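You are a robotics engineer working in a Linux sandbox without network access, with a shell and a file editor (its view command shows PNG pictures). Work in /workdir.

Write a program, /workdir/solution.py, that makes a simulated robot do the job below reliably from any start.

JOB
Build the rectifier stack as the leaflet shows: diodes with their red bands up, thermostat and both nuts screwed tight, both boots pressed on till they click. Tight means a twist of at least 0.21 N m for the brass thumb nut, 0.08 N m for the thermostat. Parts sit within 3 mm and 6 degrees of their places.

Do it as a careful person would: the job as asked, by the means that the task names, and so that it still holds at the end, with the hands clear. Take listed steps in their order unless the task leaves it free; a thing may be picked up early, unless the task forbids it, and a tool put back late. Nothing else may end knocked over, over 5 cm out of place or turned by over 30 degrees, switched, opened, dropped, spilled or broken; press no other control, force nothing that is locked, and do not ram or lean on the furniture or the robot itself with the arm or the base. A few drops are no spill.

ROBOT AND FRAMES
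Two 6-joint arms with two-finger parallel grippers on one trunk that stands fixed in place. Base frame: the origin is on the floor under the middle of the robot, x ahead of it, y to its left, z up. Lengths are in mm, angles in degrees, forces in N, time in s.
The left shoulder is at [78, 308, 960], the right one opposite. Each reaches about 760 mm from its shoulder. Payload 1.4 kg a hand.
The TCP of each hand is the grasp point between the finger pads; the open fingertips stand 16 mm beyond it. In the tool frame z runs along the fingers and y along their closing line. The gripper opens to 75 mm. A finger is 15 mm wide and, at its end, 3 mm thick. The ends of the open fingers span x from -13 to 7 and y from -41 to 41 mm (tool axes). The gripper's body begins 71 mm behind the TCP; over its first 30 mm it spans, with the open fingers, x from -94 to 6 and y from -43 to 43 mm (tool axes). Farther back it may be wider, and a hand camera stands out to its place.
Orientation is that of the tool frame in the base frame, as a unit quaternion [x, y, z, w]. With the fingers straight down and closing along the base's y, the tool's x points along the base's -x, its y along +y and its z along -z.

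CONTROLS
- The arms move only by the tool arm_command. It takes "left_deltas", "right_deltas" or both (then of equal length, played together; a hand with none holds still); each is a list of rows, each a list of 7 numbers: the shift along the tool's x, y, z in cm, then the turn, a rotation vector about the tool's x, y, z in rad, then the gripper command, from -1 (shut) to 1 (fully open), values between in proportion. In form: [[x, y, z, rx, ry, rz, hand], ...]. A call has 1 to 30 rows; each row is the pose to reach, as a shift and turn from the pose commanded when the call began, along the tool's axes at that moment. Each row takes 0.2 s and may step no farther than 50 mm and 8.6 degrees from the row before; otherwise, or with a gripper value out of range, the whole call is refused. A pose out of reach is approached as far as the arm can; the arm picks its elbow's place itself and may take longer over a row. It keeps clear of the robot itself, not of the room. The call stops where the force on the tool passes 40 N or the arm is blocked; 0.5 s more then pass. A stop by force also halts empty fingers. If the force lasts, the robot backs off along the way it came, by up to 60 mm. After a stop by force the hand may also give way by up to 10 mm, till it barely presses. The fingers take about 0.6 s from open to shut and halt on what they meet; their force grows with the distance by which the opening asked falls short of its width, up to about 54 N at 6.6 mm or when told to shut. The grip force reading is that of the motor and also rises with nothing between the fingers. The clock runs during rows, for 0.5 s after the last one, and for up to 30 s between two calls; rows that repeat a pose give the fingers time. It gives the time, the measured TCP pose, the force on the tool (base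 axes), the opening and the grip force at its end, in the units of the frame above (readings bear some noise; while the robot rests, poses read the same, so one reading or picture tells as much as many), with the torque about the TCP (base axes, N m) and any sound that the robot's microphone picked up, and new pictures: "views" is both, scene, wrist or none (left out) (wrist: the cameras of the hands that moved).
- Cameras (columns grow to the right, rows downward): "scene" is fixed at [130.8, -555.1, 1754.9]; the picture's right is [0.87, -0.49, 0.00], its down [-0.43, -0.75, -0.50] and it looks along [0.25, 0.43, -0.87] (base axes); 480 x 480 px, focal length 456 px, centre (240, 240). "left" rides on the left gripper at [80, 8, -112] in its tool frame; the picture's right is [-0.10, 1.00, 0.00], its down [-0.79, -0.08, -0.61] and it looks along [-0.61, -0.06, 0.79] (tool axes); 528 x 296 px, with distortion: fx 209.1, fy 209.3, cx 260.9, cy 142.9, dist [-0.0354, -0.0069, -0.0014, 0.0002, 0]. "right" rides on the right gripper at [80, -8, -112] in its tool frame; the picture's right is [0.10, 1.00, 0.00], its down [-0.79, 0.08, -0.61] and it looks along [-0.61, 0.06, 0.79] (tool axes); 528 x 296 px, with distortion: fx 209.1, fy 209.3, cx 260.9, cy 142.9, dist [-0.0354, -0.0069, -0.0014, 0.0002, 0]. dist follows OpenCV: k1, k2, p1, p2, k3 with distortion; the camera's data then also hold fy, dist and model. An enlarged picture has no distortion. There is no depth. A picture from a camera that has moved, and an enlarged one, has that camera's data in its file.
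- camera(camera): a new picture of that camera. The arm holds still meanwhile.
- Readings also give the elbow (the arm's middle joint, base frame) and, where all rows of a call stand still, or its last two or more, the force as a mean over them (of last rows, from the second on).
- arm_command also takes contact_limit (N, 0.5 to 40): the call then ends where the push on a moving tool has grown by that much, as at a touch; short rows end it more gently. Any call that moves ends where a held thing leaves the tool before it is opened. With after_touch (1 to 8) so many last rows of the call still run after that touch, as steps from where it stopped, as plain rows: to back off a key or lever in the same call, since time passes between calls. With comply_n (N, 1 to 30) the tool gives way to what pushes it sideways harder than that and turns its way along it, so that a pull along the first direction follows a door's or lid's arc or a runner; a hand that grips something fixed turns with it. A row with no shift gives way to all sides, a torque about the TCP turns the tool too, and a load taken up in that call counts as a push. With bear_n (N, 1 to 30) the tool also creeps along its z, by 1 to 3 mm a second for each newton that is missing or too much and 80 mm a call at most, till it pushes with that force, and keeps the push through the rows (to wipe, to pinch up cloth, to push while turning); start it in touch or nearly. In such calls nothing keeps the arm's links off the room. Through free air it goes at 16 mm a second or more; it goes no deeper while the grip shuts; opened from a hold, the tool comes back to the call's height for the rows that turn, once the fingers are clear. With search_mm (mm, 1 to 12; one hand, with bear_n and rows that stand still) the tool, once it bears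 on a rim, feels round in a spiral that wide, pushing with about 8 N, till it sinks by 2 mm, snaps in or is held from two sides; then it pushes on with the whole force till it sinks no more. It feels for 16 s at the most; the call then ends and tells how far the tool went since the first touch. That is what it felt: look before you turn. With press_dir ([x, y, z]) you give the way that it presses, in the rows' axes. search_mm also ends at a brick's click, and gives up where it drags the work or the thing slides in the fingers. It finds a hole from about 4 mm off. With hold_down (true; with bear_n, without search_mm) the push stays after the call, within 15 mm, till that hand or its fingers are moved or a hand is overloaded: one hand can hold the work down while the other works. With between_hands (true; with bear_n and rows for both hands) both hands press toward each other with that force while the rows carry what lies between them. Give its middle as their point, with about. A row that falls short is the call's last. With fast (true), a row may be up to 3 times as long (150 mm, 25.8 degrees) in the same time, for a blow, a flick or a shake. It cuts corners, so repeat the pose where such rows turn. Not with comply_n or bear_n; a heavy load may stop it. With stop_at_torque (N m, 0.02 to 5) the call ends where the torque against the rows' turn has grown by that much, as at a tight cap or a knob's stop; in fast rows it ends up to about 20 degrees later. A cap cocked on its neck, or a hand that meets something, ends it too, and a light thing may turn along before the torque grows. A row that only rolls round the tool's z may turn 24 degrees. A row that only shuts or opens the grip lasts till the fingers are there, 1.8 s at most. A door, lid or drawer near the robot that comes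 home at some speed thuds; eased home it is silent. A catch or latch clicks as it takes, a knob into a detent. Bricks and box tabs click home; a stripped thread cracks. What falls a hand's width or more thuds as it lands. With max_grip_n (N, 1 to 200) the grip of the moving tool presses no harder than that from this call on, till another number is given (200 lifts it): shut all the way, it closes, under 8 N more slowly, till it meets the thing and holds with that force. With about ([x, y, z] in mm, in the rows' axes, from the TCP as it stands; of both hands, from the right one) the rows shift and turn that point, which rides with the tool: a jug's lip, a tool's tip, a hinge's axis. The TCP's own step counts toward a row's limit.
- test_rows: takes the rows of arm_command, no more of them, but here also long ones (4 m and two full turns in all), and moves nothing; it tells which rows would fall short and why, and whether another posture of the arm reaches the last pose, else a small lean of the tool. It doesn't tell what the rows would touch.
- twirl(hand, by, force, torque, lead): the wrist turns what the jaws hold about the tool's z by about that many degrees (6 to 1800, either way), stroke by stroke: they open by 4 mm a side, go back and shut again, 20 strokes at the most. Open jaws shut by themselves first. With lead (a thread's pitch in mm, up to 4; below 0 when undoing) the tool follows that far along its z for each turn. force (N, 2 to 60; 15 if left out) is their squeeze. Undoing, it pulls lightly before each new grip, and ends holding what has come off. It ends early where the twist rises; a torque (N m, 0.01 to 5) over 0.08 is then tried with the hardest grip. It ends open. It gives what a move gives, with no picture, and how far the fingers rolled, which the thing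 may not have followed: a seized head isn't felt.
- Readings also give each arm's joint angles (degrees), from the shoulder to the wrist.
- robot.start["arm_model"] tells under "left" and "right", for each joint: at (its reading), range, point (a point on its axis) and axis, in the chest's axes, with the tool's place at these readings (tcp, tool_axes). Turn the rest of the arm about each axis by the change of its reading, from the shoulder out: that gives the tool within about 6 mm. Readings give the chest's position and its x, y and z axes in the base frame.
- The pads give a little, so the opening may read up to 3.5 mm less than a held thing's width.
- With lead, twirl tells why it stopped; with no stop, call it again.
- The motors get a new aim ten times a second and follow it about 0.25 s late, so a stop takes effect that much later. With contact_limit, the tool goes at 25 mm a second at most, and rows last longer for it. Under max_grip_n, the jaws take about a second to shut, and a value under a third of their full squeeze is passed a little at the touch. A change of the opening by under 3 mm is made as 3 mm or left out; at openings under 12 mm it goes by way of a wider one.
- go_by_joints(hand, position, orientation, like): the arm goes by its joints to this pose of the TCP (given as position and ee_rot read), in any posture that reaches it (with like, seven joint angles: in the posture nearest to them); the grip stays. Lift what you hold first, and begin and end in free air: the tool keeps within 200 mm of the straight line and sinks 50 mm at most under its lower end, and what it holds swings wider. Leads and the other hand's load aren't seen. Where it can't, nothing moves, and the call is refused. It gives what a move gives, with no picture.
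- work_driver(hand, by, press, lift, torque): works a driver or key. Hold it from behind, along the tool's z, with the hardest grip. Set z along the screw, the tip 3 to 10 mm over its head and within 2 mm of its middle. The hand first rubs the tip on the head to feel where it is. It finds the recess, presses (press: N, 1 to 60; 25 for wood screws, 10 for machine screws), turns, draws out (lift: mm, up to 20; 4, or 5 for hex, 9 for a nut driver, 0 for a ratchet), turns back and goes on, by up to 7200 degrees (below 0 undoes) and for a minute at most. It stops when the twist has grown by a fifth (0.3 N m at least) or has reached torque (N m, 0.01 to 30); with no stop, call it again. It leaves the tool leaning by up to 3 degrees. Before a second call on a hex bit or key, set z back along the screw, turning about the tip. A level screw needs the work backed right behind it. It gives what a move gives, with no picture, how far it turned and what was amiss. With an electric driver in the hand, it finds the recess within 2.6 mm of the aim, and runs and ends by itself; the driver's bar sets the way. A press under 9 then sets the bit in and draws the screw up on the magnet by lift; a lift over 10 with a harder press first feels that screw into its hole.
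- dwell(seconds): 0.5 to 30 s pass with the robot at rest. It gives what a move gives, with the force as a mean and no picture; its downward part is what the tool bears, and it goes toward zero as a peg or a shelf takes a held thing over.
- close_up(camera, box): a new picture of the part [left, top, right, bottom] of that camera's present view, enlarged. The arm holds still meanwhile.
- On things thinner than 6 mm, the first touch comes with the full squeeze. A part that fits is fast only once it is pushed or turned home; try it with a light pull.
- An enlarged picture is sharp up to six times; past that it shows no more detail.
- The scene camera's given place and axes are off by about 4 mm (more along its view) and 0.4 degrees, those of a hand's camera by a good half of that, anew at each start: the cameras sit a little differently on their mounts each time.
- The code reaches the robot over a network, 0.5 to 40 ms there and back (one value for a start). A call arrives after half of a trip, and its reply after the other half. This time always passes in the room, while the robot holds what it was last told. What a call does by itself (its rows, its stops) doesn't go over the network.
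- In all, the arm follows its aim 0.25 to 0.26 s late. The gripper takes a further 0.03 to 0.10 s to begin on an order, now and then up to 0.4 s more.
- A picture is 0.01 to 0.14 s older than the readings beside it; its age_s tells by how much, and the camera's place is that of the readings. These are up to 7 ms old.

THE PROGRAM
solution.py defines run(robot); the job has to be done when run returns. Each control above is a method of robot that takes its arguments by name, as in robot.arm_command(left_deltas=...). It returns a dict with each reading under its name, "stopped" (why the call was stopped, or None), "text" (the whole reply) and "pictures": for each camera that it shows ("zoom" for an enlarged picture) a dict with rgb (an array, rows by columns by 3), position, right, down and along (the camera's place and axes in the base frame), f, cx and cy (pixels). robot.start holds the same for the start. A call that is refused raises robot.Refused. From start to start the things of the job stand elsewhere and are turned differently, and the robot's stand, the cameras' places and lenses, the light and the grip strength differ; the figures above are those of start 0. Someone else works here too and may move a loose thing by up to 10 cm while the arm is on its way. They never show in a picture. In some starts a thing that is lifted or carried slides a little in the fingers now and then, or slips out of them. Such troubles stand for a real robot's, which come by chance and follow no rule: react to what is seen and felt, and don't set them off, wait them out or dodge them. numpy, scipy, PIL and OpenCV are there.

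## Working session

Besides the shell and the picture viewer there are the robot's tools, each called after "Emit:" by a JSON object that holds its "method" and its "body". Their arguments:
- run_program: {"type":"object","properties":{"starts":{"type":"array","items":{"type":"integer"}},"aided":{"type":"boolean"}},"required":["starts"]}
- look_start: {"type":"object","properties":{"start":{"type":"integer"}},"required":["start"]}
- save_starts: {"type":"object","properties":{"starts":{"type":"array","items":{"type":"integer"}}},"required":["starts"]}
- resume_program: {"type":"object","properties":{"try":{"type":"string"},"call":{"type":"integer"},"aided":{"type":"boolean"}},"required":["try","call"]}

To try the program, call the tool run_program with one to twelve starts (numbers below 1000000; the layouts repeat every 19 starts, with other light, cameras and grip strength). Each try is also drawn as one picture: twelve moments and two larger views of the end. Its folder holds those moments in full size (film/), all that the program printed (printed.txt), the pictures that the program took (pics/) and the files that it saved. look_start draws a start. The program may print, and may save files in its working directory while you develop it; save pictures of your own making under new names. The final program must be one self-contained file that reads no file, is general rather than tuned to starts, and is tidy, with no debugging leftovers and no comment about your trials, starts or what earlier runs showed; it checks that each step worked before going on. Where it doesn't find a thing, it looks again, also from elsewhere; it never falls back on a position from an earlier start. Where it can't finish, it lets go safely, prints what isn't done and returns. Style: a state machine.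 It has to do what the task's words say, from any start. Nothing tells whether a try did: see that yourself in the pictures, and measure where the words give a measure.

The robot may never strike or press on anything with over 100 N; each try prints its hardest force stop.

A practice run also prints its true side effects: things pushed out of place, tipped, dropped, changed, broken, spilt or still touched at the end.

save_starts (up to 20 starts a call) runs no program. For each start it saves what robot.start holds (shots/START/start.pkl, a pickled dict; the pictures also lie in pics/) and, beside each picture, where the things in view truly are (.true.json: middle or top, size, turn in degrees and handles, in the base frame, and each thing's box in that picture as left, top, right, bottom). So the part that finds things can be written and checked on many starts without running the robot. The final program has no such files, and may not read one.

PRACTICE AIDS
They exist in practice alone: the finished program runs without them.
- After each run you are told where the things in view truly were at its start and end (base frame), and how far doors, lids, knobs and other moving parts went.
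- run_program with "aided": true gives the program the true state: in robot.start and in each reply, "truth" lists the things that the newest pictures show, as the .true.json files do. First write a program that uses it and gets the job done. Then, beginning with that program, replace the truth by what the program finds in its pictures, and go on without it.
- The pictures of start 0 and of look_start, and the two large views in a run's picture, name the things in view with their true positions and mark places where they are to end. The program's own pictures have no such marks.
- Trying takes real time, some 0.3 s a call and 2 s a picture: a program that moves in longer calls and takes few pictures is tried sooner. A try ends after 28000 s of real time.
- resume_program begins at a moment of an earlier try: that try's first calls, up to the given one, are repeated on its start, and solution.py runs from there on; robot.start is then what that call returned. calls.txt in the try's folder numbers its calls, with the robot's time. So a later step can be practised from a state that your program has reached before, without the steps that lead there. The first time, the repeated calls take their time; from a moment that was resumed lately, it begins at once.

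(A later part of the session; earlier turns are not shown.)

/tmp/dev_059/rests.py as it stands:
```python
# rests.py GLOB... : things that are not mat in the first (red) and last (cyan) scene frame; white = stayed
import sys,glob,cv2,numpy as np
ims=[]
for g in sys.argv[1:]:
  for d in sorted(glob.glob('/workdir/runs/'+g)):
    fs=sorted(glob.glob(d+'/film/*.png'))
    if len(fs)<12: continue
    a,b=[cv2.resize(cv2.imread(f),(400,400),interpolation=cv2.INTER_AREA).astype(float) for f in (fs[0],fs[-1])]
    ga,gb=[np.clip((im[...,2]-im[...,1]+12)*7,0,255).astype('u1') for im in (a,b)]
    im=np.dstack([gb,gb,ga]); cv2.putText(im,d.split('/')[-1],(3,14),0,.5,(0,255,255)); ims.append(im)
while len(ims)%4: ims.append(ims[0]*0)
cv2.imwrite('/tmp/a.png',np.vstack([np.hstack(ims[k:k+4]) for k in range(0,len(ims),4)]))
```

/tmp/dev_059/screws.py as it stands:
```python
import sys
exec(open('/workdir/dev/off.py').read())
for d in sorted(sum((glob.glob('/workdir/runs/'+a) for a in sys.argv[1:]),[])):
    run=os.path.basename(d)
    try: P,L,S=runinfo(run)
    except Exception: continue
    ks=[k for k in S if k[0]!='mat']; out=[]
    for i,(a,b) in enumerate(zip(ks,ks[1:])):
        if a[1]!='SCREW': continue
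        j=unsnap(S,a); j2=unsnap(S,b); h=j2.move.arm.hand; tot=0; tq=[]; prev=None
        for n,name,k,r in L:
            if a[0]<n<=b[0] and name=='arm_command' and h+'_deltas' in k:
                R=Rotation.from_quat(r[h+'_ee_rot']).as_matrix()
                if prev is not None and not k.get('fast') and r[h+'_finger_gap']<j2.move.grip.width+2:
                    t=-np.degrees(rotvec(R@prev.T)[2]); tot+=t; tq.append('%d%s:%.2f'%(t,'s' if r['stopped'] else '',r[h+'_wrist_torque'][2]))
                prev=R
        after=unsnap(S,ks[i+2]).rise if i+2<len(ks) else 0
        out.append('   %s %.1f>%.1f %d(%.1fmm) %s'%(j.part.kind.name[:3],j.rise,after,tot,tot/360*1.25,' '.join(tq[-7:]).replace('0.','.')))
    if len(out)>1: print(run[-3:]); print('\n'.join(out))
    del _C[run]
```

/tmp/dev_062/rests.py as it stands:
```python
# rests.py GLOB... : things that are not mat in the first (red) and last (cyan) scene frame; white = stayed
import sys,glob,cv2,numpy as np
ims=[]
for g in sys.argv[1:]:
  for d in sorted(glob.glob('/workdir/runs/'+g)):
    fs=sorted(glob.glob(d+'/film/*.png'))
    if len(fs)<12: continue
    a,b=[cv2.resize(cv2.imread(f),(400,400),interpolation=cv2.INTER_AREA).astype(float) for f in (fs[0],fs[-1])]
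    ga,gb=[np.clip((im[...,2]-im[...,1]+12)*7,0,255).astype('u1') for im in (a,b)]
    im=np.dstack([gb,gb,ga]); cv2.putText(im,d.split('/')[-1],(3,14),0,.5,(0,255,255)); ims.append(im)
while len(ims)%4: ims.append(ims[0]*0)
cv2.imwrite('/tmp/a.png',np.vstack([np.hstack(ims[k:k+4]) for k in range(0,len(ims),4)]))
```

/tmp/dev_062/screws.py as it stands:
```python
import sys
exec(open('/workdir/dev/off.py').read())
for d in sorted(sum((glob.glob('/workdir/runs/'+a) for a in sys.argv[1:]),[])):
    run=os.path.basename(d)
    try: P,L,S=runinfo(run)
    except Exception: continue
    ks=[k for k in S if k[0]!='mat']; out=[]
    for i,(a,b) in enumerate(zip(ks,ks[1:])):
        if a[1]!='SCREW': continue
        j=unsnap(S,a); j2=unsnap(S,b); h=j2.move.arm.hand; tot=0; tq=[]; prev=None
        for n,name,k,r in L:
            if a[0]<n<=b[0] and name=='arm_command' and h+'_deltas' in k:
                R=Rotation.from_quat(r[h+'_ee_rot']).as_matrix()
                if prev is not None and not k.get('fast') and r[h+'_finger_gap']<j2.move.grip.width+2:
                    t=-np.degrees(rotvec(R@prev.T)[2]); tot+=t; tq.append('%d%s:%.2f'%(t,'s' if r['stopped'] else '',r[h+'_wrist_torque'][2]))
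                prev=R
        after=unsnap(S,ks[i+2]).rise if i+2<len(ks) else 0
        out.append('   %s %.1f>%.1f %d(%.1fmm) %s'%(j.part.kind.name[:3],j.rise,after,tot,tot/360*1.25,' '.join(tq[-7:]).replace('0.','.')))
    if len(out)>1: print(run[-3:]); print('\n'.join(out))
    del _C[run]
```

Emit:
{"method": "run_program", "body": {"starts": [352,353,354,355,356,357,358,359,360,361]}}

```text
start 352: the program ran to its end; ended at 1602 s after 794 calls; force stops 0; side effects: none; picture: runs/064_start352/film.png
truly, at the start (base frame, mm): lower heat sink middle [465.0, 217.0, 785.0], turned -90.0 degrees; lower bus bar middle [483.0, 541.0, 752.0], turned -89.0 degrees; upper bus bar middle [424.0, -172.0, 750.0], turned -167.0 degrees; diode locator middle [596.0, 225.0, 745.0], turned -85.0 degrees; disc diode middle [268.0, 361.0, 740.0], turned -32.0 degrees; disc diode middle [231.0, 281.0, 740.0], turned 48.0 degrees; disc diode middle [346.0, 275.0, 740.0], turned -155.0 degrees; upper heat sink middle [610.0, 632.0, 748.0], turned 97.0 degrees; stud sleeve middle [498.0, 12.0, 748.0], turned -40.0 degrees; insulating collar middle [453.0, 7.0, 734.0], turned 175.0 degrees; thrust washer middle [365.0, -287.0, 743.0], turned -96.0 degrees; stud sleeve middle [563.0, 75.0, 748.0], turned 82.0 degrees; insulating collar middle [480.0, -357.0, 734.0], turned 22.0 degrees; thrust washer middle [417.0, -293.0, 743.0], turned -96.0 degrees; blue terminal boot middle [365.0, 704.0, 739.0], turned 146.0 degrees; red terminal boot middle [416.0, 366.0, 739.0], turned -25.0 degrees
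truly, at the end (base frame, mm): lower heat sink middle [394.0, 156.0, 785.0], turned -57.0 degrees; lower bus bar middle [366.0, 138.0, 785.0], turned -57.0 degrees; upper bus bar middle [366.0, 139.0, 809.0], turned -57.0 degrees; diode locator middle [394.0, 156.0, 782.0], turned 124.0 degrees; disc diode middle [365.0, 200.0, 789.0], turned -149.0 degrees; disc diode middle [395.0, 155.0, 789.0], turned -114.0 degrees; disc diode middle [424.0, 112.0, 789.0], turned 169.0 degrees; upper heat sink middle [395.0, 156.0, 821.0], turned -57.0 degrees; stud sleeve middle [341.0, 237.0, 793.0], turned -23.0 degrees; insulating collar middle [342.0, 238.0, 817.0], turned -66.0 degrees; thrust washer middle [341.0, 238.0, 822.0], turned -79.0 degrees; insulating collar middle [448.0, 75.0, 816.0], turned 51.0 degrees; thrust washer middle [447.0, 76.0, 822.0], turned 38.0 degrees; blue terminal boot middle [298.0, 160.0, 791.0], turned -129.0 degrees; red terminal boot middle [360.0, 67.0, 814.0], turned -146.0 degrees; brass thumb nut middle [341.0, 237.0, 831.0], turned 148.0 degrees
The rectifier stack is built.

start 353: the program ran to its end; ended at 2000 s after 971 calls; force stops 0; side effects: none; picture: runs/064_start353/film.png
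truly, at the start (base frame, mm): lower heat sink middle [513.0, 81.0, 785.0], turned 87.0 degrees; lower bus bar middle [555.0, 384.0, 752.0], turned -90.0 degrees; upper bus bar middle [566.0, -373.0, 746.0], turned -6.0 degrees; diode locator middle [654.0, 60.0, 745.0], turned -84.0 degrees; disc diode middle [664.0, 253.0, 740.0], turned 150.0 degrees; disc diode middle [378.0, 343.0, 740.0], turned 82.0 degrees; disc diode middle [416.0, 259.0, 740.0], turned -7.0 degrees; upper heat sink middle [724.0, 506.0, 748.0], turned 107.0 degrees; stud sleeve middle [521.0, -78.0, 748.0], turned 149.0 degrees; insulating collar middle [354.0, -31.0, 734.0], turned -173.0 degrees; thrust washer middle [466.0, -411.0, 743.0], turned -62.0 degrees; stud sleeve middle [328.0, 29.0, 748.0], turned -17.0 degrees; thrust washer middle [512.0, -386.0, 743.0], turned -62.0 degrees; blue terminal boot middle [480.0, 573.0, 739.0], turned 138.0 degrees; red terminal boot middle [466.0, 509.0, 739.0], turned 19.0 degrees; brass thumb nut middle [288.0, -56.0, 737.0], turned -108.0 degrees
truly, at the end (base frame, mm): lower heat sink middle [359.0, 34.0, 785.0], turned 149.0 degrees; lower bus bar middle [375.0, 62.0, 785.0], turned 149.0 degrees; upper bus bar middle [376.0, 63.0, 809.0], turned 149.0 degrees; diode locator middle [358.0, 34.0, 782.0], turned 149.0 degrees; disc diode middle [403.0, 6.0, 789.0], turned -10.0 degrees; disc diode middle [358.0, 33.0, 789.0], turned -68.0 degrees; upper heat sink middle [359.0, 33.0, 821.0], turned -31.0 degrees; stud sleeve middle [442.0, -16.0, 793.0], turned 161.0 degrees; insulating collar middle [442.0, -16.0, 817.0], turned -148.0 degrees; thrust washer middle [276.0, 84.0, 822.0], turned 129.0 degrees; stud sleeve middle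 [276.0, 83.0, 793.0], turned -19.0 degrees; thrust washer middle [443.0, -17.0, 822.0], turned -95.0 degrees; blue terminal boot middle [446.0, 71.0, 791.0], turned 104.0 degrees; red terminal boot middle [350.0, 129.0, 814.0], turned 73.0 degrees; brass thumb nut middle [443.0, -16.0, 831.0], turned -121.0 degrees; brass thumb nut middle [276.0, 84.0, 830.0], turned 91.0 degrees
Recovering: the pose is out of reach.
The rectifier stack is built.

start 354: the program ran to its end; ended at 1603 s after 790 calls; force stops 0; side effects: none; picture: runs/064_start354/film.png
truly, at the start (base frame, mm): lower heat sink middle [402.0, -93.0, 785.0], turned -1.0 degrees; lower bus bar middle [482.0, 153.0, 752.0], turned -114.0 degrees; upper bus bar middle [556.0, -569.0, 746.0], turned -93.0 degrees; diode locator middle [604.0, -175.0, 745.0], turned -107.0 degrees; disc diode middle [462.0, 408.0, 740.0], turned -144.0 degrees; disc diode middle [632.0, 381.0, 740.0], turned 159.0 degrees; disc diode middle [298.0, 260.0, 740.0], turned -82.0 degrees; upper heat sink middle [632.0, 177.0, 748.0], turned -94.0 degrees; stud sleeve middle [603.0, -423.0, 748.0], turned -164.0 degrees; insulating collar middle [286.0, -498.0, 734.0], turned 128.0 degrees; thrust washer middle [430.0, -595.0, 743.0], turned -92.0 degrees; stud sleeve middle [331.0, -330.0, 748.0], turned -6.0 degrees; thrust washer middle [482.0, -597.0, 743.0], turned -92.0 degrees; blue terminal boot middle [249.0, 85.0, 739.0], turned -128.0 degrees; red terminal boot middle [350.0, 144.0, 739.0], turned -2.0 degrees; brass thumb nut middle [412.0, -300.0, 737.0], turned 67.0 degrees
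truly, at the end (base frame, mm): lower heat sink middle [359.0, -59.0, 785.0], turned 8.0 degrees; lower bus bar middle [363.0, -92.0, 785.0], turned 8.0 degrees; upper bus bar middle [363.0, -92.0, 809.0], turned 8.0 degrees; diode locator middle [358.0, -59.0, 782.0], turned -172.0 degrees; disc diode middle [305.0, -66.0, 789.0], turned 178.0 degrees; disc diode middle [410.0, -52.0, 789.0], turned 122.0 degrees; disc diode middle [358.0, -60.0, 789.0], turned 160.0 degrees; upper heat sink middle [360.0, -58.0, 821.0], turned -172.0 degrees; stud sleeve middle [455.0, -45.0, 793.0], turned -116.0 degrees; insulating collar middle [263.0, -72.0, 817.0], turned 103.0 degrees; thrust washer middle [263.0, -72.0, 822.0], turned 2.0 degrees; stud sleeve middle [263.0, -72.0, 793.0], turned 86.0 degrees; thrust washer middle [455.0, -44.0, 822.0], turned 2.0 degrees; blue terminal boot middle [314.0, -144.0, 791.0], turned -170.0 degrees; red terminal boot middle [424.0, -128.0, 814.0], turned -69.0 degrees; brass thumb nut middle [263.0, -73.0, 831.0], turned 93.0 degrees
The rectifier stack is built.

start 355: the program ran to its end; ended at 2132 s after 1051 calls; force stops 0; side effects: none; picture: runs/064_start355/film.png
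truly, at the start (base frame, mm): lower heat sink middle [484.0, 165.0, 785.0], turned -89.0 degrees; lower bus bar middle [561.0, 439.0, 752.0], turned -89.0 degrees; upper bus bar middle [743.0, -167.0, 748.0], turned 47.0 degrees; diode locator middle [643.0, 170.0, 745.0], turned -76.0 degrees; disc diode middle [448.0, 454.0, 740.0], turned 68.0 degrees; disc diode middle [324.0, 549.0, 740.0], turned 24.0 degrees; disc diode middle [332.0, 217.0, 740.0], turned -148.0 degrees; upper heat sink middle [705.0, 559.0, 748.0], turned -80.0 degrees; stud sleeve middle [377.0, 277.0, 748.0], turned -107.0 degrees; insulating collar middle [778.0, -200.0, 734.0], turned 8.0 degrees; thrust washer middle [383.0, -189.0, 743.0], turned -101.0 degrees; stud sleeve middle [456.0, -45.0, 748.0], turned 169.0 degrees; insulating collar middle [421.0, -256.0, 734.0], turned 146.0 degrees; thrust washer middle [434.0, -199.0, 743.0], turned -101.0 degrees; blue terminal boot middle [502.0, 736.0, 739.0], turned 34.0 degrees; red terminal boot middle [398.0, 525.0, 739.0], turned 14.0 degrees
truly, at the end (base frame, mm): lower heat sink middle [362.0, 101.0, 785.0], turned -38.0 degrees; lower bus bar middle [342.0, 73.0, 785.0], turned -38.0 degrees; upper bus bar middle [341.0, 74.0, 809.0], turned -38.0 degrees; diode locator middle [363.0, 101.0, 782.0], turned -38.0 degrees; disc diode middle [321.0, 134.0, 789.0], turned 31.0 degrees; disc diode middle [405.0, 69.0, 789.0], turned -12.0 degrees; disc diode middle [363.0, 101.0, 789.0], turned 100.0 degrees; upper heat sink middle [363.0, 100.0, 821.0], turned 142.0 degrees; stud sleeve middle [285.0, 159.0, 793.0], turned 131.0 degrees; thrust washer middle [286.0, 161.0, 822.0], turned -155.0 degrees; stud sleeve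 middle [439.0, 41.0, 793.0], turned 176.0 degrees; insulating collar middle [285.0, 160.0, 817.0], turned -63.0 degrees; thrust washer middle [440.0, 42.0, 822.0], turned -110.0 degrees; blue terminal boot middle [270.0, 72.0, 791.0], turned -111.0 degrees; red terminal boot middle [358.0, 5.0, 814.0], turned -157.0 degrees; brass thumb nut middle [285.0, 160.0, 831.0], turned -117.0 degrees
The rectifier stack is built.

start 356: the program ran to its end; ended at 2111 s after 1003 calls; force stops 0; side effects: none; picture: runs/064_start356/film.png
truly, at the start (base frame, mm): lower heat sink middle [498.0, 107.0, 785.0], turned -86.0 degrees; lower bus bar middle [542.0, 371.0, 752.0], turned -85.0 degrees; upper bus bar middle [551.0, -225.0, 752.0], turned -90.0 degrees; diode locator middle [665.0, 149.0, 745.0], turned -86.0 degrees; disc diode middle [406.0, 576.0, 740.0], turned -110.0 degrees; disc diode middle [386.0, 334.0, 740.0], turned 79.0 degrees; disc diode middle [274.0, 169.0, 740.0], turned -32.0 degrees; upper heat sink middle [753.0, 413.0, 748.0], turned 172.0 degrees; stud sleeve middle [445.0, -143.0, 748.0], turned 36.0 degrees; insulating collar middle [394.0, -418.0, 734.0], turned 16.0 degrees; thrust washer middle [623.0, -376.0, 743.0], turned -120.0 degrees; stud sleeve middle [405.0, -198.0, 748.0], turned -155.0 degrees; insulating collar middle [602.0, -66.0, 734.0], turned -145.0 degrees; thrust washer middle [668.0, -402.0, 743.0], turned -120.0 degrees; blue terminal boot middle [612.0, 546.0, 739.0], turned 79.0 degrees; red terminal boot middle [298.0, 442.0, 739.0], turned -116.0 degrees
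truly, at the end (base frame, mm): lower heat sink middle [447.0, 37.0, 785.0], turned -99.0 degrees; lower bus bar middle [413.0, 43.0, 785.0], turned -99.0 degrees; upper bus bar middle [414.0, 42.0, 809.0], turned -99.0 degrees; diode locator middle [447.0, 38.0, 782.0], turned -99.0 degrees; disc diode middle [439.0, -14.0, 789.0], turned 120.0 degrees; disc diode middle [454.0, 90.0, 789.0], turned 25.0 degrees; disc diode middle [447.0, 38.0, 789.0], turned 19.0 degrees; upper heat sink middle [446.0, 36.0, 821.0], turned 81.0 degrees; stud sleeve middle [462.0, 133.0, 793.0], turned 25.0 degrees; insulating collar middle [432.0, -59.0, 816.0], turned 154.0 degrees; thrust washer middle [462.0, 133.0, 822.0], turned 35.0 degrees; stud sleeve middle [431.0, -59.0, 793.0], turned -111.0 degrees; blue terminal boot middle [378.0, 105.0, 791.0], turned -148.0 degrees; red terminal boot middle [361.0, -6.0, 814.0], turned 145.0 degrees; brass thumb nut middle [462.0, 133.0, 831.0], turned -61.0 degrees; brass thumb nut middle [432.0, -59.0, 830.0], turned 21.0 degrees
The rectifier stack is built.

start 357: the program ran to its end; ended at 1795 s after 861 calls; force stops 0; side effects: none; picture: runs/064_start357/film.png
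truly, at the start (base frame, mm): lower heat sink middle [361.0, -146.0, 785.0], turned -20.0 degrees; lower bus bar middle [543.0, 129.0, 752.0], turned -97.0 degrees; upper bus bar middle [520.0, -421.0, 759.0], turned 2.0 degrees; diode locator middle [635.0, -181.0, 745.0], turned -80.0 degrees; disc diode middle [404.0, 350.0, 740.0], turned -76.0 degrees; disc diode middle [322.0, 5.0, 740.0], turned -70.0 degrees; disc diode middle [292.0, 208.0, 740.0], turned -178.0 degrees; upper heat sink middle [789.0, 199.0, 748.0], turned 124.0 degrees; stud sleeve middle [288.0, -563.0, 748.0], turned -50.0 degrees; insulating collar middle [494.0, -661.0, 734.0], turned -79.0 degrees; thrust washer middle [554.0, -645.0, 743.0], turned -82.0 degrees; stud sleeve middle [382.0, -605.0, 748.0], turned 59.0 degrees; insulating collar middle [697.0, -333.0, 734.0], turned 48.0 degrees; thrust washer middle [605.0, -638.0, 743.0], turned -82.0 degrees; blue terminal boot middle [482.0, 302.0, 739.0], turned 49.0 degrees; red terminal boot middle [666.0, 194.0, 739.0], turned 150.0 degrees
truly, at the end (base frame, mm): lower heat sink middle [356.0, -71.0, 785.0], turned 7.0 degrees; lower bus bar middle [360.0, -106.0, 785.0], turned 7.0 degrees; upper bus bar middle [360.0, -104.0, 809.0], turned 7.0 degrees; diode locator middle [356.0, -72.0, 782.0], turned -173.0 degrees; disc diode middle [409.0, -66.0, 789.0], turned -99.0 degrees; disc diode middle [357.0, -73.0, 789.0], turned -58.0 degrees; disc diode middle [303.0, -79.0, 789.0], turned 85.0 degrees; upper heat sink middle [355.0, -71.0, 821.0], turned -173.0 degrees; insulating collar middle [259.0, -84.0, 817.0], turned 171.0 degrees; thrust washer middle [452.0, -58.0, 822.0], turned 23.0 degrees; blue terminal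 boot middle [310.0, -157.0, 791.0], turned -52.0 degrees; red terminal boot middle [421.0, -142.0, 814.0], turned -70.0 degrees; brass thumb nut middle [452.0, -59.0, 830.0], turned 104.0 degrees; brass thumb nut middle [259.0, -84.0, 831.0], turned -41.0 degrees; thermostat middle [362.0, -124.0, 789.0], turned -70.0 degrees
The rectifier stack is built.

start 358: the program ran to its end; ended at 1744 s after 828 calls; force stops 0; side effects: none; picture: runs/064_start358/film.png
truly, at the start (base frame, mm): lower heat sink middle [404.0, -81.0, 785.0], turned 18.0 degrees; lower bus bar middle [524.0, 357.0, 751.0], turned -89.0 degrees; upper bus bar middle [580.0, -293.0, 752.0], turned -161.0 degrees; diode locator middle [644.0, -59.0, 745.0], turned -92.0 degrees; disc diode middle [565.0, 103.0, 740.0], turned -64.0 degrees; disc diode middle [406.0, 168.0, 740.0], turned 46.0 degrees; disc diode middle [401.0, 396.0, 740.0], turned 68.0 degrees; upper heat sink middle [752.0, 356.0, 748.0], turned -69.0 degrees; stud sleeve middle [366.0, -222.0, 748.0], turned 171.0 degrees; insulating collar middle [477.0, -275.0, 734.0], turned -85.0 degrees; thrust washer middle [629.0, -528.0, 743.0], turned -95.0 degrees; stud sleeve middle [284.0, -270.0, 748.0], turned -23.0 degrees; insulating collar middle [586.0, -209.0, 734.0], turned -14.0 degrees; thrust washer middle [681.0, -533.0, 743.0], turned -95.0 degrees; blue terminal boot middle [423.0, 101.0, 739.0], turned 178.0 degrees; red terminal boot middle [279.0, 292.0, 739.0], turned -98.0 degrees
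truly, at the end (base frame, mm): lower heat sink middle [342.0, -37.0, 785.0], turned 45.0 degrees; lower bus bar middle [366.0, -59.0, 785.0], turned 45.0 degrees; upper bus bar middle [366.0, -60.0, 809.0], turned 44.0 degrees; diode locator middle [342.0, -35.0, 782.0], turned 45.0 degrees; disc diode middle [342.0, -35.0, 789.0], turned -28.0 degrees; disc diode middle [380.0, 3.0, 789.0], turned -22.0 degrees; upper heat sink middle [341.0, -36.0, 821.0], turned 44.0 degrees; stud sleeve middle [273.0, -104.0, 793.0], turned 168.0 degrees; insulating collar middle [273.0, -104.0, 817.0], turned -43.0 degrees; thrust washer middle [273.0, -104.0, 822.0], turned 52.0 degrees; stud sleeve middle [411.0, 32.0, 793.0], turned -57.0 degrees; insulating collar middle [411.0, 32.0, 816.0], turned 29.0 degrees; thrust washer middle [410.0, 32.0, 822.0], turned -68.0 degrees; blue terminal boot middle [357.0, -130.0, 791.0], turned -86.0 degrees; red terminal boot middle [437.0, -52.0, 814.0], turned -88.0 degrees; brass thumb nut middle [273.0, -105.0, 831.0], turned -81.0 degrees
The rectifier stack is built.

start 359: the program ran to its end; ended at 1757 s after 853 calls; force stops 0; side effects: none; picture: runs/064_start359/film.png
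truly, at the start (base frame, mm): lower heat sink middle [500.0, -61.0, 785.0], turned 102.0 degrees; lower bus bar middle [510.0, 361.0, 752.0], turned -82.0 degrees; upper bus bar middle [553.0, -431.0, 748.0], turned -21.0 degrees; diode locator middle [661.0, 142.0, 745.0], turned -90.0 degrees; disc diode middle [591.0, 562.0, 740.0], turned 82.0 degrees; disc diode middle [416.0, 197.0, 740.0], turned -57.0 degrees; disc diode middle [527.0, 119.0, 740.0], turned -98.0 degrees; upper heat sink middle [721.0, 435.0, 748.0], turned -58.0 degrees; stud sleeve middle [299.0, -346.0, 748.0], turned 21.0 degrees; insulating collar middle [703.0, -276.0, 734.0], turned -104.0 degrees; thrust washer middle [516.0, -476.0, 744.0], turned -79.0 degrees; stud sleeve middle [419.0, 117.0, 748.0], turned 33.0 degrees; insulating collar middle [681.0, -195.0, 734.0], turned -179.0 degrees; thrust washer middle [567.0, -466.0, 743.0], turned -79.0 degrees; blue terminal boot middle [283.0, 443.0, 739.0], turned -69.0 degrees; red terminal boot middle [247.0, 332.0, 739.0], turned 89.0 degrees
truly, at the end (base frame, mm): lower heat sink middle [347.0, -30.0, 785.0], turned 41.0 degrees; lower bus bar middle [368.0, -55.0, 785.0], turned 42.0 degrees; upper bus bar middle [368.0, -55.0, 809.0], turned 41.0 degrees; diode locator middle [346.0, -30.0, 782.0], turned -138.0 degrees; disc diode middle [305.0, -64.0, 789.0], turned -60.0 degrees; disc diode middle [345.0, -29.0, 789.0], turned -117.0 degrees; upper heat sink middle [346.0, -30.0, 821.0], turned -139.0 degrees; insulating collar middle [419.0, 34.0, 816.0], turned -94.0 degrees; thrust washer middle [273.0, -94.0, 822.0], turned 64.0 degrees; stud sleeve middle [419.0, 34.0, 793.0], turned 8.0 degrees; insulating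 collar middle [274.0, -94.0, 817.0], turned -110.0 degrees; thrust washer middle [419.0, 34.0, 822.0], turned 19.0 degrees; blue terminal boot middle [355.0, -125.0, 791.0], turned -79.0 degrees; red terminal boot middle [440.0, -52.0, 814.0], turned -22.0 degrees; brass thumb nut middle [419.0, 34.0, 830.0], turned -71.0 degrees; brass thumb nut middle [274.0, -94.0, 831.0], turned -76.0 degrees
The rectifier stack is built.

start 360: the program ran to its end; ended at 1896 s after 931 calls; force stops 0; side effects: none; picture: runs/064_start360/film.png
truly, at the start (base frame, mm): lower heat sink middle [511.0, 97.0, 785.0], turned -85.0 degrees; lower bus bar middle [370.0, 486.0, 740.0], turned -19.0 degrees; upper bus bar middle [658.0, -244.0, 751.0], turned -134.0 degrees; diode locator middle [655.0, 100.0, 745.0], turned -96.0 degrees; disc diode middle [564.0, 546.0, 740.0], turned -28.0 degrees; disc diode middle [377.0, 171.0, 740.0], turned 83.0 degrees; disc diode middle [354.0, 267.0, 740.0], turned -109.0 degrees; upper heat sink middle [722.0, 470.0, 748.0], turned 74.0 degrees; stud sleeve middle [371.0, -11.0, 748.0], turned -170.0 degrees; insulating collar middle [320.0, 46.0, 734.0], turned 121.0 degrees; thrust washer middle [418.0, -298.0, 743.0], turned -126.0 degrees; stud sleeve middle [298.0, -368.0, 748.0], turned -85.0 degrees; insulating collar middle [474.0, -93.0, 734.0], turned -10.0 degrees; thrust washer middle [460.0, -329.0, 743.0], turned -126.0 degrees; blue terminal boot middle [267.0, 616.0, 739.0], turned -72.0 degrees; red terminal boot middle [281.0, 310.0, 739.0], turned 64.0 degrees
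truly, at the end (base frame, mm): lower heat sink middle [440.0, 2.0, 785.0], turned -99.0 degrees; lower bus bar middle [407.0, 7.0, 785.0], turned -99.0 degrees; upper bus bar middle [408.0, 6.0, 809.0], turned -99.0 degrees; diode locator middle [441.0, 2.0, 782.0], turned -99.0 degrees; disc diode middle [432.0, -51.0, 789.0], turned -126.0 degrees; disc diode middle [442.0, 1.0, 789.0], turned 120.0 degrees; disc diode middle [448.0, 54.0, 789.0], turned -148.0 degrees; upper heat sink middle [442.0, 1.0, 821.0], turned -99.0 degrees; stud sleeve middle [427.0, -94.0, 793.0], turned -177.0 degrees; insulating collar middle [456.0, 98.0, 817.0], turned -72.0 degrees; thrust washer middle [455.0, 97.0, 822.0], turned -121.0 degrees; stud sleeve middle [456.0, 98.0, 793.0], turned 48.0 degrees; insulating collar middle [426.0, -94.0, 816.0], turned 5.0 degrees; thrust washer middle [427.0, -94.0, 822.0], turned -93.0 degrees; blue terminal boot middle [372.0, 69.0, 791.0], turned 167.0 degrees; red terminal boot middle [355.0, -42.0, 814.0], turned 154.0 degrees
Recovering: a part slipped out of the right hand.
Recovering: a part slipped out of the right hand.
The rectifier stack is built.

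start 361: the program ran to its end; ended at 1845 s after 893 calls; force stops 0; side effects: none; picture: runs/064_start361/film.png
truly, at the start (base frame, mm): lower heat sink middle [509.0, 70.0, 785.0], turned -99.0 degrees; lower bus bar middle [552.0, 395.0, 752.0], turned -90.0 degrees; upper bus bar middle [527.0, -205.0, 748.0], turned 154.0 degrees; diode locator middle [681.0, 70.0, 745.0], turned -82.0 degrees; disc diode middle [420.0, 355.0, 740.0], turned -126.0 degrees; disc diode middle [347.0, 439.0, 740.0], turned 25.0 degrees; disc diode middle [352.0, 165.0, 740.0], turned -121.0 degrees; upper heat sink middle [767.0, 454.0, 748.0], turned 18.0 degrees; stud sleeve middle [405.0, -368.0, 748.0], turned 154.0 degrees; insulating collar middle [358.0, 25.0, 734.0], turned -57.0 degrees; thrust washer middle [539.0, -370.0, 743.0], turned -89.0 degrees; stud sleeve middle [257.0, -198.0, 748.0], turned -51.0 degrees; insulating collar middle [473.0, -398.0, 734.0], turned -167.0 degrees; thrust washer middle [591.0, -369.0, 743.0], turned -89.0 degrees; blue terminal boot middle [333.0, 511.0, 739.0], turned -55.0 degrees; red terminal boot middle [341.0, 361.0, 739.0], turned 105.0 degrees
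truly, at the end (base frame, mm): lower heat sink middle [394.0, 51.0, 785.0], turned -54.0 degrees; lower bus bar middle [366.0, 32.0, 785.0], turned -54.0 degrees; upper bus bar middle [367.0, 32.0, 809.0], turned -54.0 degrees; diode locator middle [393.0, 52.0, 782.0], turned 126.0 degrees; disc diode middle [393.0, 53.0, 789.0], turned -151.0 degrees; disc diode middle [362.0, 96.0, 789.0], turned -75.0 degrees; disc diode middle [423.0, 10.0, 789.0], turned -164.0 degrees; upper heat sink middle [394.0, 52.0, 821.0], turned -54.0 degrees; stud sleeve middle [450.0, -27.0, 793.0], turned 160.0 degrees; insulating collar middle [337.0, 130.0, 817.0], turned -24.0 degrees; thrust washer middle [338.0, 130.0, 822.0], turned 63.0 degrees; stud sleeve middle [336.0, 130.0, 793.0], turned -66.0 degrees; insulating collar middle [451.0, -27.0, 816.0], turned 164.0 degrees; thrust washer middle [450.0, -28.0, 822.0], turned 33.0 degrees; blue terminal boot middle [297.0, 52.0, 791.0], turned -141.0 degrees; red terminal boot middle [364.0, -39.0, 814.0], turned -159.0 degrees
The rectifier stack is built.
```

```bash
cd /workdir/dev; ./sum.sh '064*' | cut -c1-190; python3 screws.py '064*' 2>&1 | cut -c1-160 | tail -40; python3 rests.py '064*' 2>&1 | cut -c1-160| tail -24
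```

```text
== 064_start352
  197 thermostat: 95rel 110TOW 120rel
  318 locator: 273rel
  417 upper bar: 371rel
  458 upper heat sink: 417rel
  539 washer: 502rel
  749 blue boot: 701rel CHECK0.76 131 [0.28 -0.89 0.33] -3.9 0.11
  779 red boot: CHECK0.83 136 [-0.88 0.65 -0.17] -3.0 0.10
   bar rest: 779SEARC 784SEARC
  END 794 cpu 197.7
== 064_start353
  230 thermostat: MISSING [collar] 95rel 111rel 125TOW 139TOW 149rel 155INSPx 155rel
  411 locator: 278dra 321SURVE MISSING [collar] 364rel
  561 upper heat sink: 494dra 500INSPx 503RAKE 516dra
  651 collar: 585SURVE
  693 washer: !the pose is out of reach 674RECOV CHECK0.50 108 [0.28 0.24 5.7] 7.0 2.9 NOT
  913 blue boot: 864rel CHECK0.88 147 [0.77 1.2 1.4] -3.7 0.36
  943 red boot: CHECK0.88 128 [1.4 0.82 0.90] -3.9 0.29
   bar rest: 943SEARC 948dra 961SEARC
  END 971 cpu 329.9
== 064_start354
  169 thermostat: MISSING [collar] 94TOW 106rel 108INSPx 108rel
  307 diode: 284SEARC
  487 upper heat sink: 343dra 361rel 403SURVE 446rel
  742 blue boot: CHECK0.74 131 [-1.3 2.0 0.23] -5.5 0.17
  773 red boot: CHECK0.77 179 [-1.7 0.17 1.1] -3.5 0.27
   bar rest: 773SEARC 780SEARC
  END 790 cpu 215.8
== 064_start355
  191 thermostat: 95rel 110rel 124TOW
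  430 diode: 238dra 281SURVE 324dra 369SURVE
  638 upper heat sink: 464dra 483rel 534SURVE 577dra 594rel
  724 collar: 666INSPx 669RAKE 682rel 685INSPx 685rel
  747 washer: CHECK0.81 59 [0.35 3.3 -1.8] -2.7 0.39
  922 nut: 839INSPx 839rel CHECK0.53 142 [1.0 0.03 6.8] -2.8 2.0
  988 blue boot: CHECK0.82 156 [0.44 -0.34 1.6] -3.7 0.07
  1019 red boot: CHECK0.85 131 [-0.25 -0.22 0.17] -3.4 0.44
   bar rest: 1019SEARC 1024SEARC 1033dra
  END 1051 cpu 371.5
== 064_start356
  247 thermostat: 97SURVE 97rel 100SEARC 105rel 121TOW 137RAKE 153RAKE 166dra 182rel
  424 locator: 292dra 336SURVE 380rel
  620 upper heat sink: 477dra 518SURVE 561dra 578rel
  727 washer: 686rel
  765 washer: 727rel
  884 nut: CHECK0.61 146 [-0.70 0.48 8.3] -2.8 0.70
  937 blue boot: CHECK0.81 130 [-0.38 0.13 0.04] -4.1 0.29
  986 red boot: 937rel CHECK0.84 133 [-0.25 0.81 0.35] -3.4 0.27
   bar rest: 986SEARC 993SEARC
  END 1003 cpu 357.8
== 064_start357
  160 thermostat: 93rel 96SEARC 101TOW
  287 locator: 241rel
  487 upper heat sink: 344INSPx 344dra 384SURVE 427dra 444rel 447INSPx 447rel
  526 collar: 487rel
  607 washer: 571rel
  788 blue boot: 740rel 744INSPx 744rel CHECK0.79 186 [0.21 -0.84 1.4] -3.6 0.33
  842 red boot: 792INSPx 792rel CHECK0.87 128 [-0.32 0.06 -0.06] -3.2 0.15
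   bar rest: 842SEARC 849SEARC
  END 861 cpu 274.7
== 064_start358
  154 thermostat: 95TOW
  279 locator: 232rel
  381 upper bar: 335rel 356INSPx
  440 upper heat sink: 381dra 399rel
  522 washer: 486rel
  562 washer: 522rel
  759 blue boot: 705rel CHECK0.89 157 [1.6 0.61 1.7] -3.6 0.07
  811 red boot: 759rel CHECK0.86 158 [0.65 0.62 1.5] -3.5 0.04
   bar rest: 811SEARC 818SEARC
  END 828 cpu 235.9
== 064_start359
  180 thermostat: 94TOW 107TOW 117rel
  307 locator: 260rel
  405 upper bar: 370SEARC
  467 upper heat sink: 405dra 423rel
  503 collar: 467rel
  544 collar: 503rel
  569 washer: 549INSPx
  593 washer: 572INSPx
  649 nut: CHECK0.34 114 [-0.24 0.13 0.86] 0.53 0.90
  714 nut: CHECK0.53 145 [0.88 0.06 6.8] -2.7 0.84
  802 blue boot: 731rel CHECK0.74 124 [-0.29 0.79 0.48] -4.3 0.55
  836 red boot: CHECK0.76 128 [-0.47 0.05 -0.32] -4.3 0.40
   bar rest: 836SEARC 843SEARC
  END 853 cpu 232.1
== 064_start360
  204 thermostat: 96SURVE 96rel 111rel 126TOW 138rel
  366 locator: 285rel !a part slipped out of the right hand 312RECOV 315SEARC !a part slipped out of the right hand 329RECOV 332SEARC
  567 upper heat sink: 422dra 465SURVE 508dra 525rel
  868 blue boot: 814rel CHECK0.86 156 [0.55 0.20 1.7] -3.4 0.17
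  907 red boot: CHECK0.87 156 [0.85 0.33 1.5] -3.5 0.41
   bar rest: 907SEARC 912dra
  END 931 cpu 285.5
== 064_start361
  236 thermostat: 97SURVE 97rel 100SEARC 105rel 120rel 134TOW 145rel 151INSPx 151dra 166rel
  418 locator: 284dra 327SURVE 370rel
  547 upper heat sink: 499dra
  710 nut: 636rel
  828 blue boot: CHECK0.87 140 [-0.55 0.21 0.94] -3.5 0.37
  862 red boot: CHECK0.84 151 [-0.19 1.3 0.50] -5.0 0.63
   bar rest: 862SEARC 869dra 883SEARC
  END 893 cpu 267.1
354
   the 1.5>-0.2 1101(3.8mm) 149:.05 149:.02 149:.07 29s:-.09 11:.21 2s:-.11 11:.30
   nut 6.7>1.0 2066(7.2mm) 149:.07 149:.06 149:.09 149:.07 149:.06 149:.04 122:.03
   nut 7.2>-0.9 2300(8.0mm) 149:.06 149:.04 148:.21 35s:-.03 11:.29 2s:-.16 10:.43
   nut 0.0>0.0 142(0.5mm) 102s:-.07 12:.24 16s:-.03 11:.39
355
   the 2.4>-0.5 1143(4.0mm) 12:.13 1s:-.08 12:.12 1s:-.10 12:.16 1s:-.11 12:.20
   nut 7.1>0.4 2065(7.2mm) 149:.08 149:.06 149:.05 149:.00 149:.08 149:.04 123:.08
   nut 6.2>-0.8 2287(7.9mm) 149:.05 149:.04 148:.17 19s:-.11 11:.35 4s:-.13 10:.38
   nut 0.0>-0.6 169(0.6mm) 11:.24 6s:-.08 11:.25 6s:-.19 11:.31 6s:-.13 9:.44
356
   the 2.3>-0.4 1099(3.8mm) 149:.01 149:.03 149:.03 26s:-.15 11:.28 2s:-.12 11:.35
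   nut 6.9>0.4 2063(7.2mm) 149:.01 149:.03 149:.06 149:.05 149:.04 149:.06 122:.07
   nut 6.2>-0.9 2289(7.9mm) 149:.06 149:.04 147:.17 27s:-.09 11:.31 2s:-.12 10:.37
   nut 0.0>-0.5 150(0.5mm) 100s:-.09 11:.24 12s:-.13 10:.30 4s:-.13 11:.39
357
   the 2.1>-0.3 1100(3.8mm) 149:.12 149:.07 149:.07 30s:-.06 12:.21 2s:-.19 11:.37
   nut 7.2>0.3 2062(7.2mm) 149:.09 149:.03 149:.06 148:.01 149:.04 149:.03 122:.11
   nut 6.7>-0.6 2293(8.0mm) 148:.25 15s:-.09 11:.29 5s:-.13 10:.22 3s:-.13 10:.38
   nut 0.0>-0.1 127(0.4mm) 96s:-.08 11:.27 8s:-.16 10:.32
358
   the 2.5>-0.1 1116(3.9mm) 149:.07 149:.05 149:.04 44s:-.08 12:.20 1s:-.16 12:.20
   nut 7.4>0.3 2065(7.2mm) 149:.10 149:.09 149:.10 149:.12 149:.11 149:.01 122:.05
   nut 6.7>-0.7 2280(7.9mm) 149:.03 149:.07 148:.26 14s:-.10 11:.25 4s:-.12 11:.32
   nut 0.0>-0.1 152(0.5mm) 107s:-.07 11:.26 6s:-.09 11:.25 6s:-.15 10:.34
359
   the 2.2>-0.4 1100(3.8mm) 149:.04 149:.08 149:.02 31s:-.07 11:.26 1s:-.08 11:.31
   nut 7.9>1.1 2058(7.1mm) 148:.09 149:.08 148:.09 148:.08 148:.05 148:.04 122:.04
   nut 6.3>-1.2 2287(7.9mm) 149:.07 149:.06 148:.23 20s:-.06 11:.19 4s:-.14 10:.33
   nut 0.0>-0.4 128(0.4mm) 96s:-.12 11:.30 8s:-.10 11:.37
360
   the 2.4>-0.3 1099(3.8mm) 149:.00 149:.07 149:.00 28s:-.11 11:.21 1s:-.14 11:.19
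   nut 7.0>0.4 2063(7.2mm) 149:.06 149:.05 149:.05 149:.08 149:.07 149:.06 123:.06
   nut 7.6>-0.2 2301(8.0mm) 148:.23 22s:-.04 11:.24 3s:-.18 11:.21 4s:-.18 10:.41
   nut 0.0>-0.4 154(0.5mm) 11:.24 6s:-.12 11:.22 5s:-.23 10:.28 4s:-.20 10:.43
361
   the 2.5>-0.8 1101(3.8mm) 148:.04 149:.04 149:.05 32s:-.12 11:.26 1s:-.15 11:.24
   nut 7.5>0.1 2065(7.2mm) 149:.03 149:.06 149:.06 149:.04 149:.05 149:.04 122:.05
   nut 7.3>-0.5 2296(8.0mm) 147:.21 21s:-.11 11:.24 4s:-.18 11:.31 3s:-.11 10:.47
   nut 0.0>-0.2 123(0.4mm) 96s:-.15 11:.22 5s:-.09 10:.37
```

```bash
cd /workdir/dev; cat moved.py; cat /tmp/chk.py; python3 moved.py '064*'
```

```text
# moved.py GLOB... : first and last scene frame blended (red/cyan), to see what else moved -> /tmp/a.png
import sys,glob,cv2,numpy as np
ims=[]
for g in sys.argv[1:]:
  for d in sorted(glob.glob('/workdir/runs/'+g)):
    fs=sorted(glob.glob(d+'/film/*.png'))
    if len(fs)<12: continue
    a,b=[cv2.resize(cv2.imread(f),(320,320),interpolation=cv2.INTER_AREA) for f in (fs[0],fs[-1])]
    ga,gb=[im.min(2) for im in (a,b)]
    im=np.dstack([gb,gb,ga]); cv2.putText(im,d.split('/')[-1],(3,14),0,.5,(0,255,255)); ims.append(im)
while len(ims)%5: ims.append(ims[0]*0)
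cv2.imwrite('/tmp/a.png',np.vstack([np.hstack(ims[k:k+5]) for k in range(0,len(ims),5)]))
import glob,os,cv2,json,sys,numpy as np
def proj(j,P):
    d=np.asarray(P,float)-j['position']; z=d@j['along']; return np.c_[j['cx']+j['f']*(d@j['right'])/z,j['cy']+j['f']*(d@j['down'])/z],z
def crop(im,p,r,n): 
    im=np.pad(im,((200,200),(200,200),(0,0))); x,y=(p+200).astype(int); r=min(int(r),190); return cv2.resize(im[y-r:y+r,x-r:x+r],(n,n),interpolation=cv2.INTER_CUBIC)
def tile(run,x,y,a,N=200):
    d='/workdir/runs/'+run; u=np.array([np.cos(np.radians(a)),np.sin(np.radians(a)),0]); c=np.array([x,y,799.])
    fs=sorted(glob.glob(d+'/pics/*_zoom.png'),key=lambda f:int(os.path.basename(f).split('_')[0])); best=[(-1,None)]*3
    for f in fs:
        j=json.load(open(f[:-4]+'.json')); px,z=proj(j,[c+k*53*u for k in(-1,0,1)]); im=None
        for k,(p,zz) in enumerate(zip(px,z)):
            if zz<60 or zz>240 or (p<25).any() or (p>(503,271)).any(): continue
            if im is None: im=cv2.imread(f); h=cv2.cvtColor(im,cv2.COLOR_BGR2HSV)
            m=np.zeros(im.shape[:2],'u1'); cv2.circle(m,tuple(p.astype(int)),int(32*j['f']/zz),1,-1); q=h[m>0]
            m=np.zeros(im.shape[:2],'u1'); cv2.circle(m,tuple(p.astype(int)),int(11*j['f']/zz),1,-1); w=h[m>0]
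            s=((w[:,1]<70)&(w[:,2]>60)).mean()*(((q[:,0]<8)|(q[:,0]>170))&(q[:,1]>90)).mean()
            if s>best[k][0]: best[k]=(s,crop(im,p,42*j['f']/zz,N))
    j=json.load(open(d+'/pics/000_scene.json')); e=cv2.imread(sorted(glob.glob(d+'/film/*'))[-1]); s=e.shape[0]/480
    p,z=proj(j,[c]); p=p[0]*s+((e.shape[1]-e.shape[0])/2,0)
    im=np.hstack([crop(e,p,150*j['f']/z[0]*s,N)]+[b[1] for b in best]); cv2.putText(im,run[9:],(4,18),0,.6,(0,255,255),2); return np.pad(im,((2,2),(6,6),(0,0)))
A=[a.split(',') for a in sys.argv[1:]]; T=[tile(a[0],*map(float,a[1:])) for a in A]
while len(T)%2: T.append(T[0]*0)
cv2.imwrite('/tmp/a.png',np.vstack([np.hstack(T[i:i+2]) for i in range(0,len(T),2)]))
```

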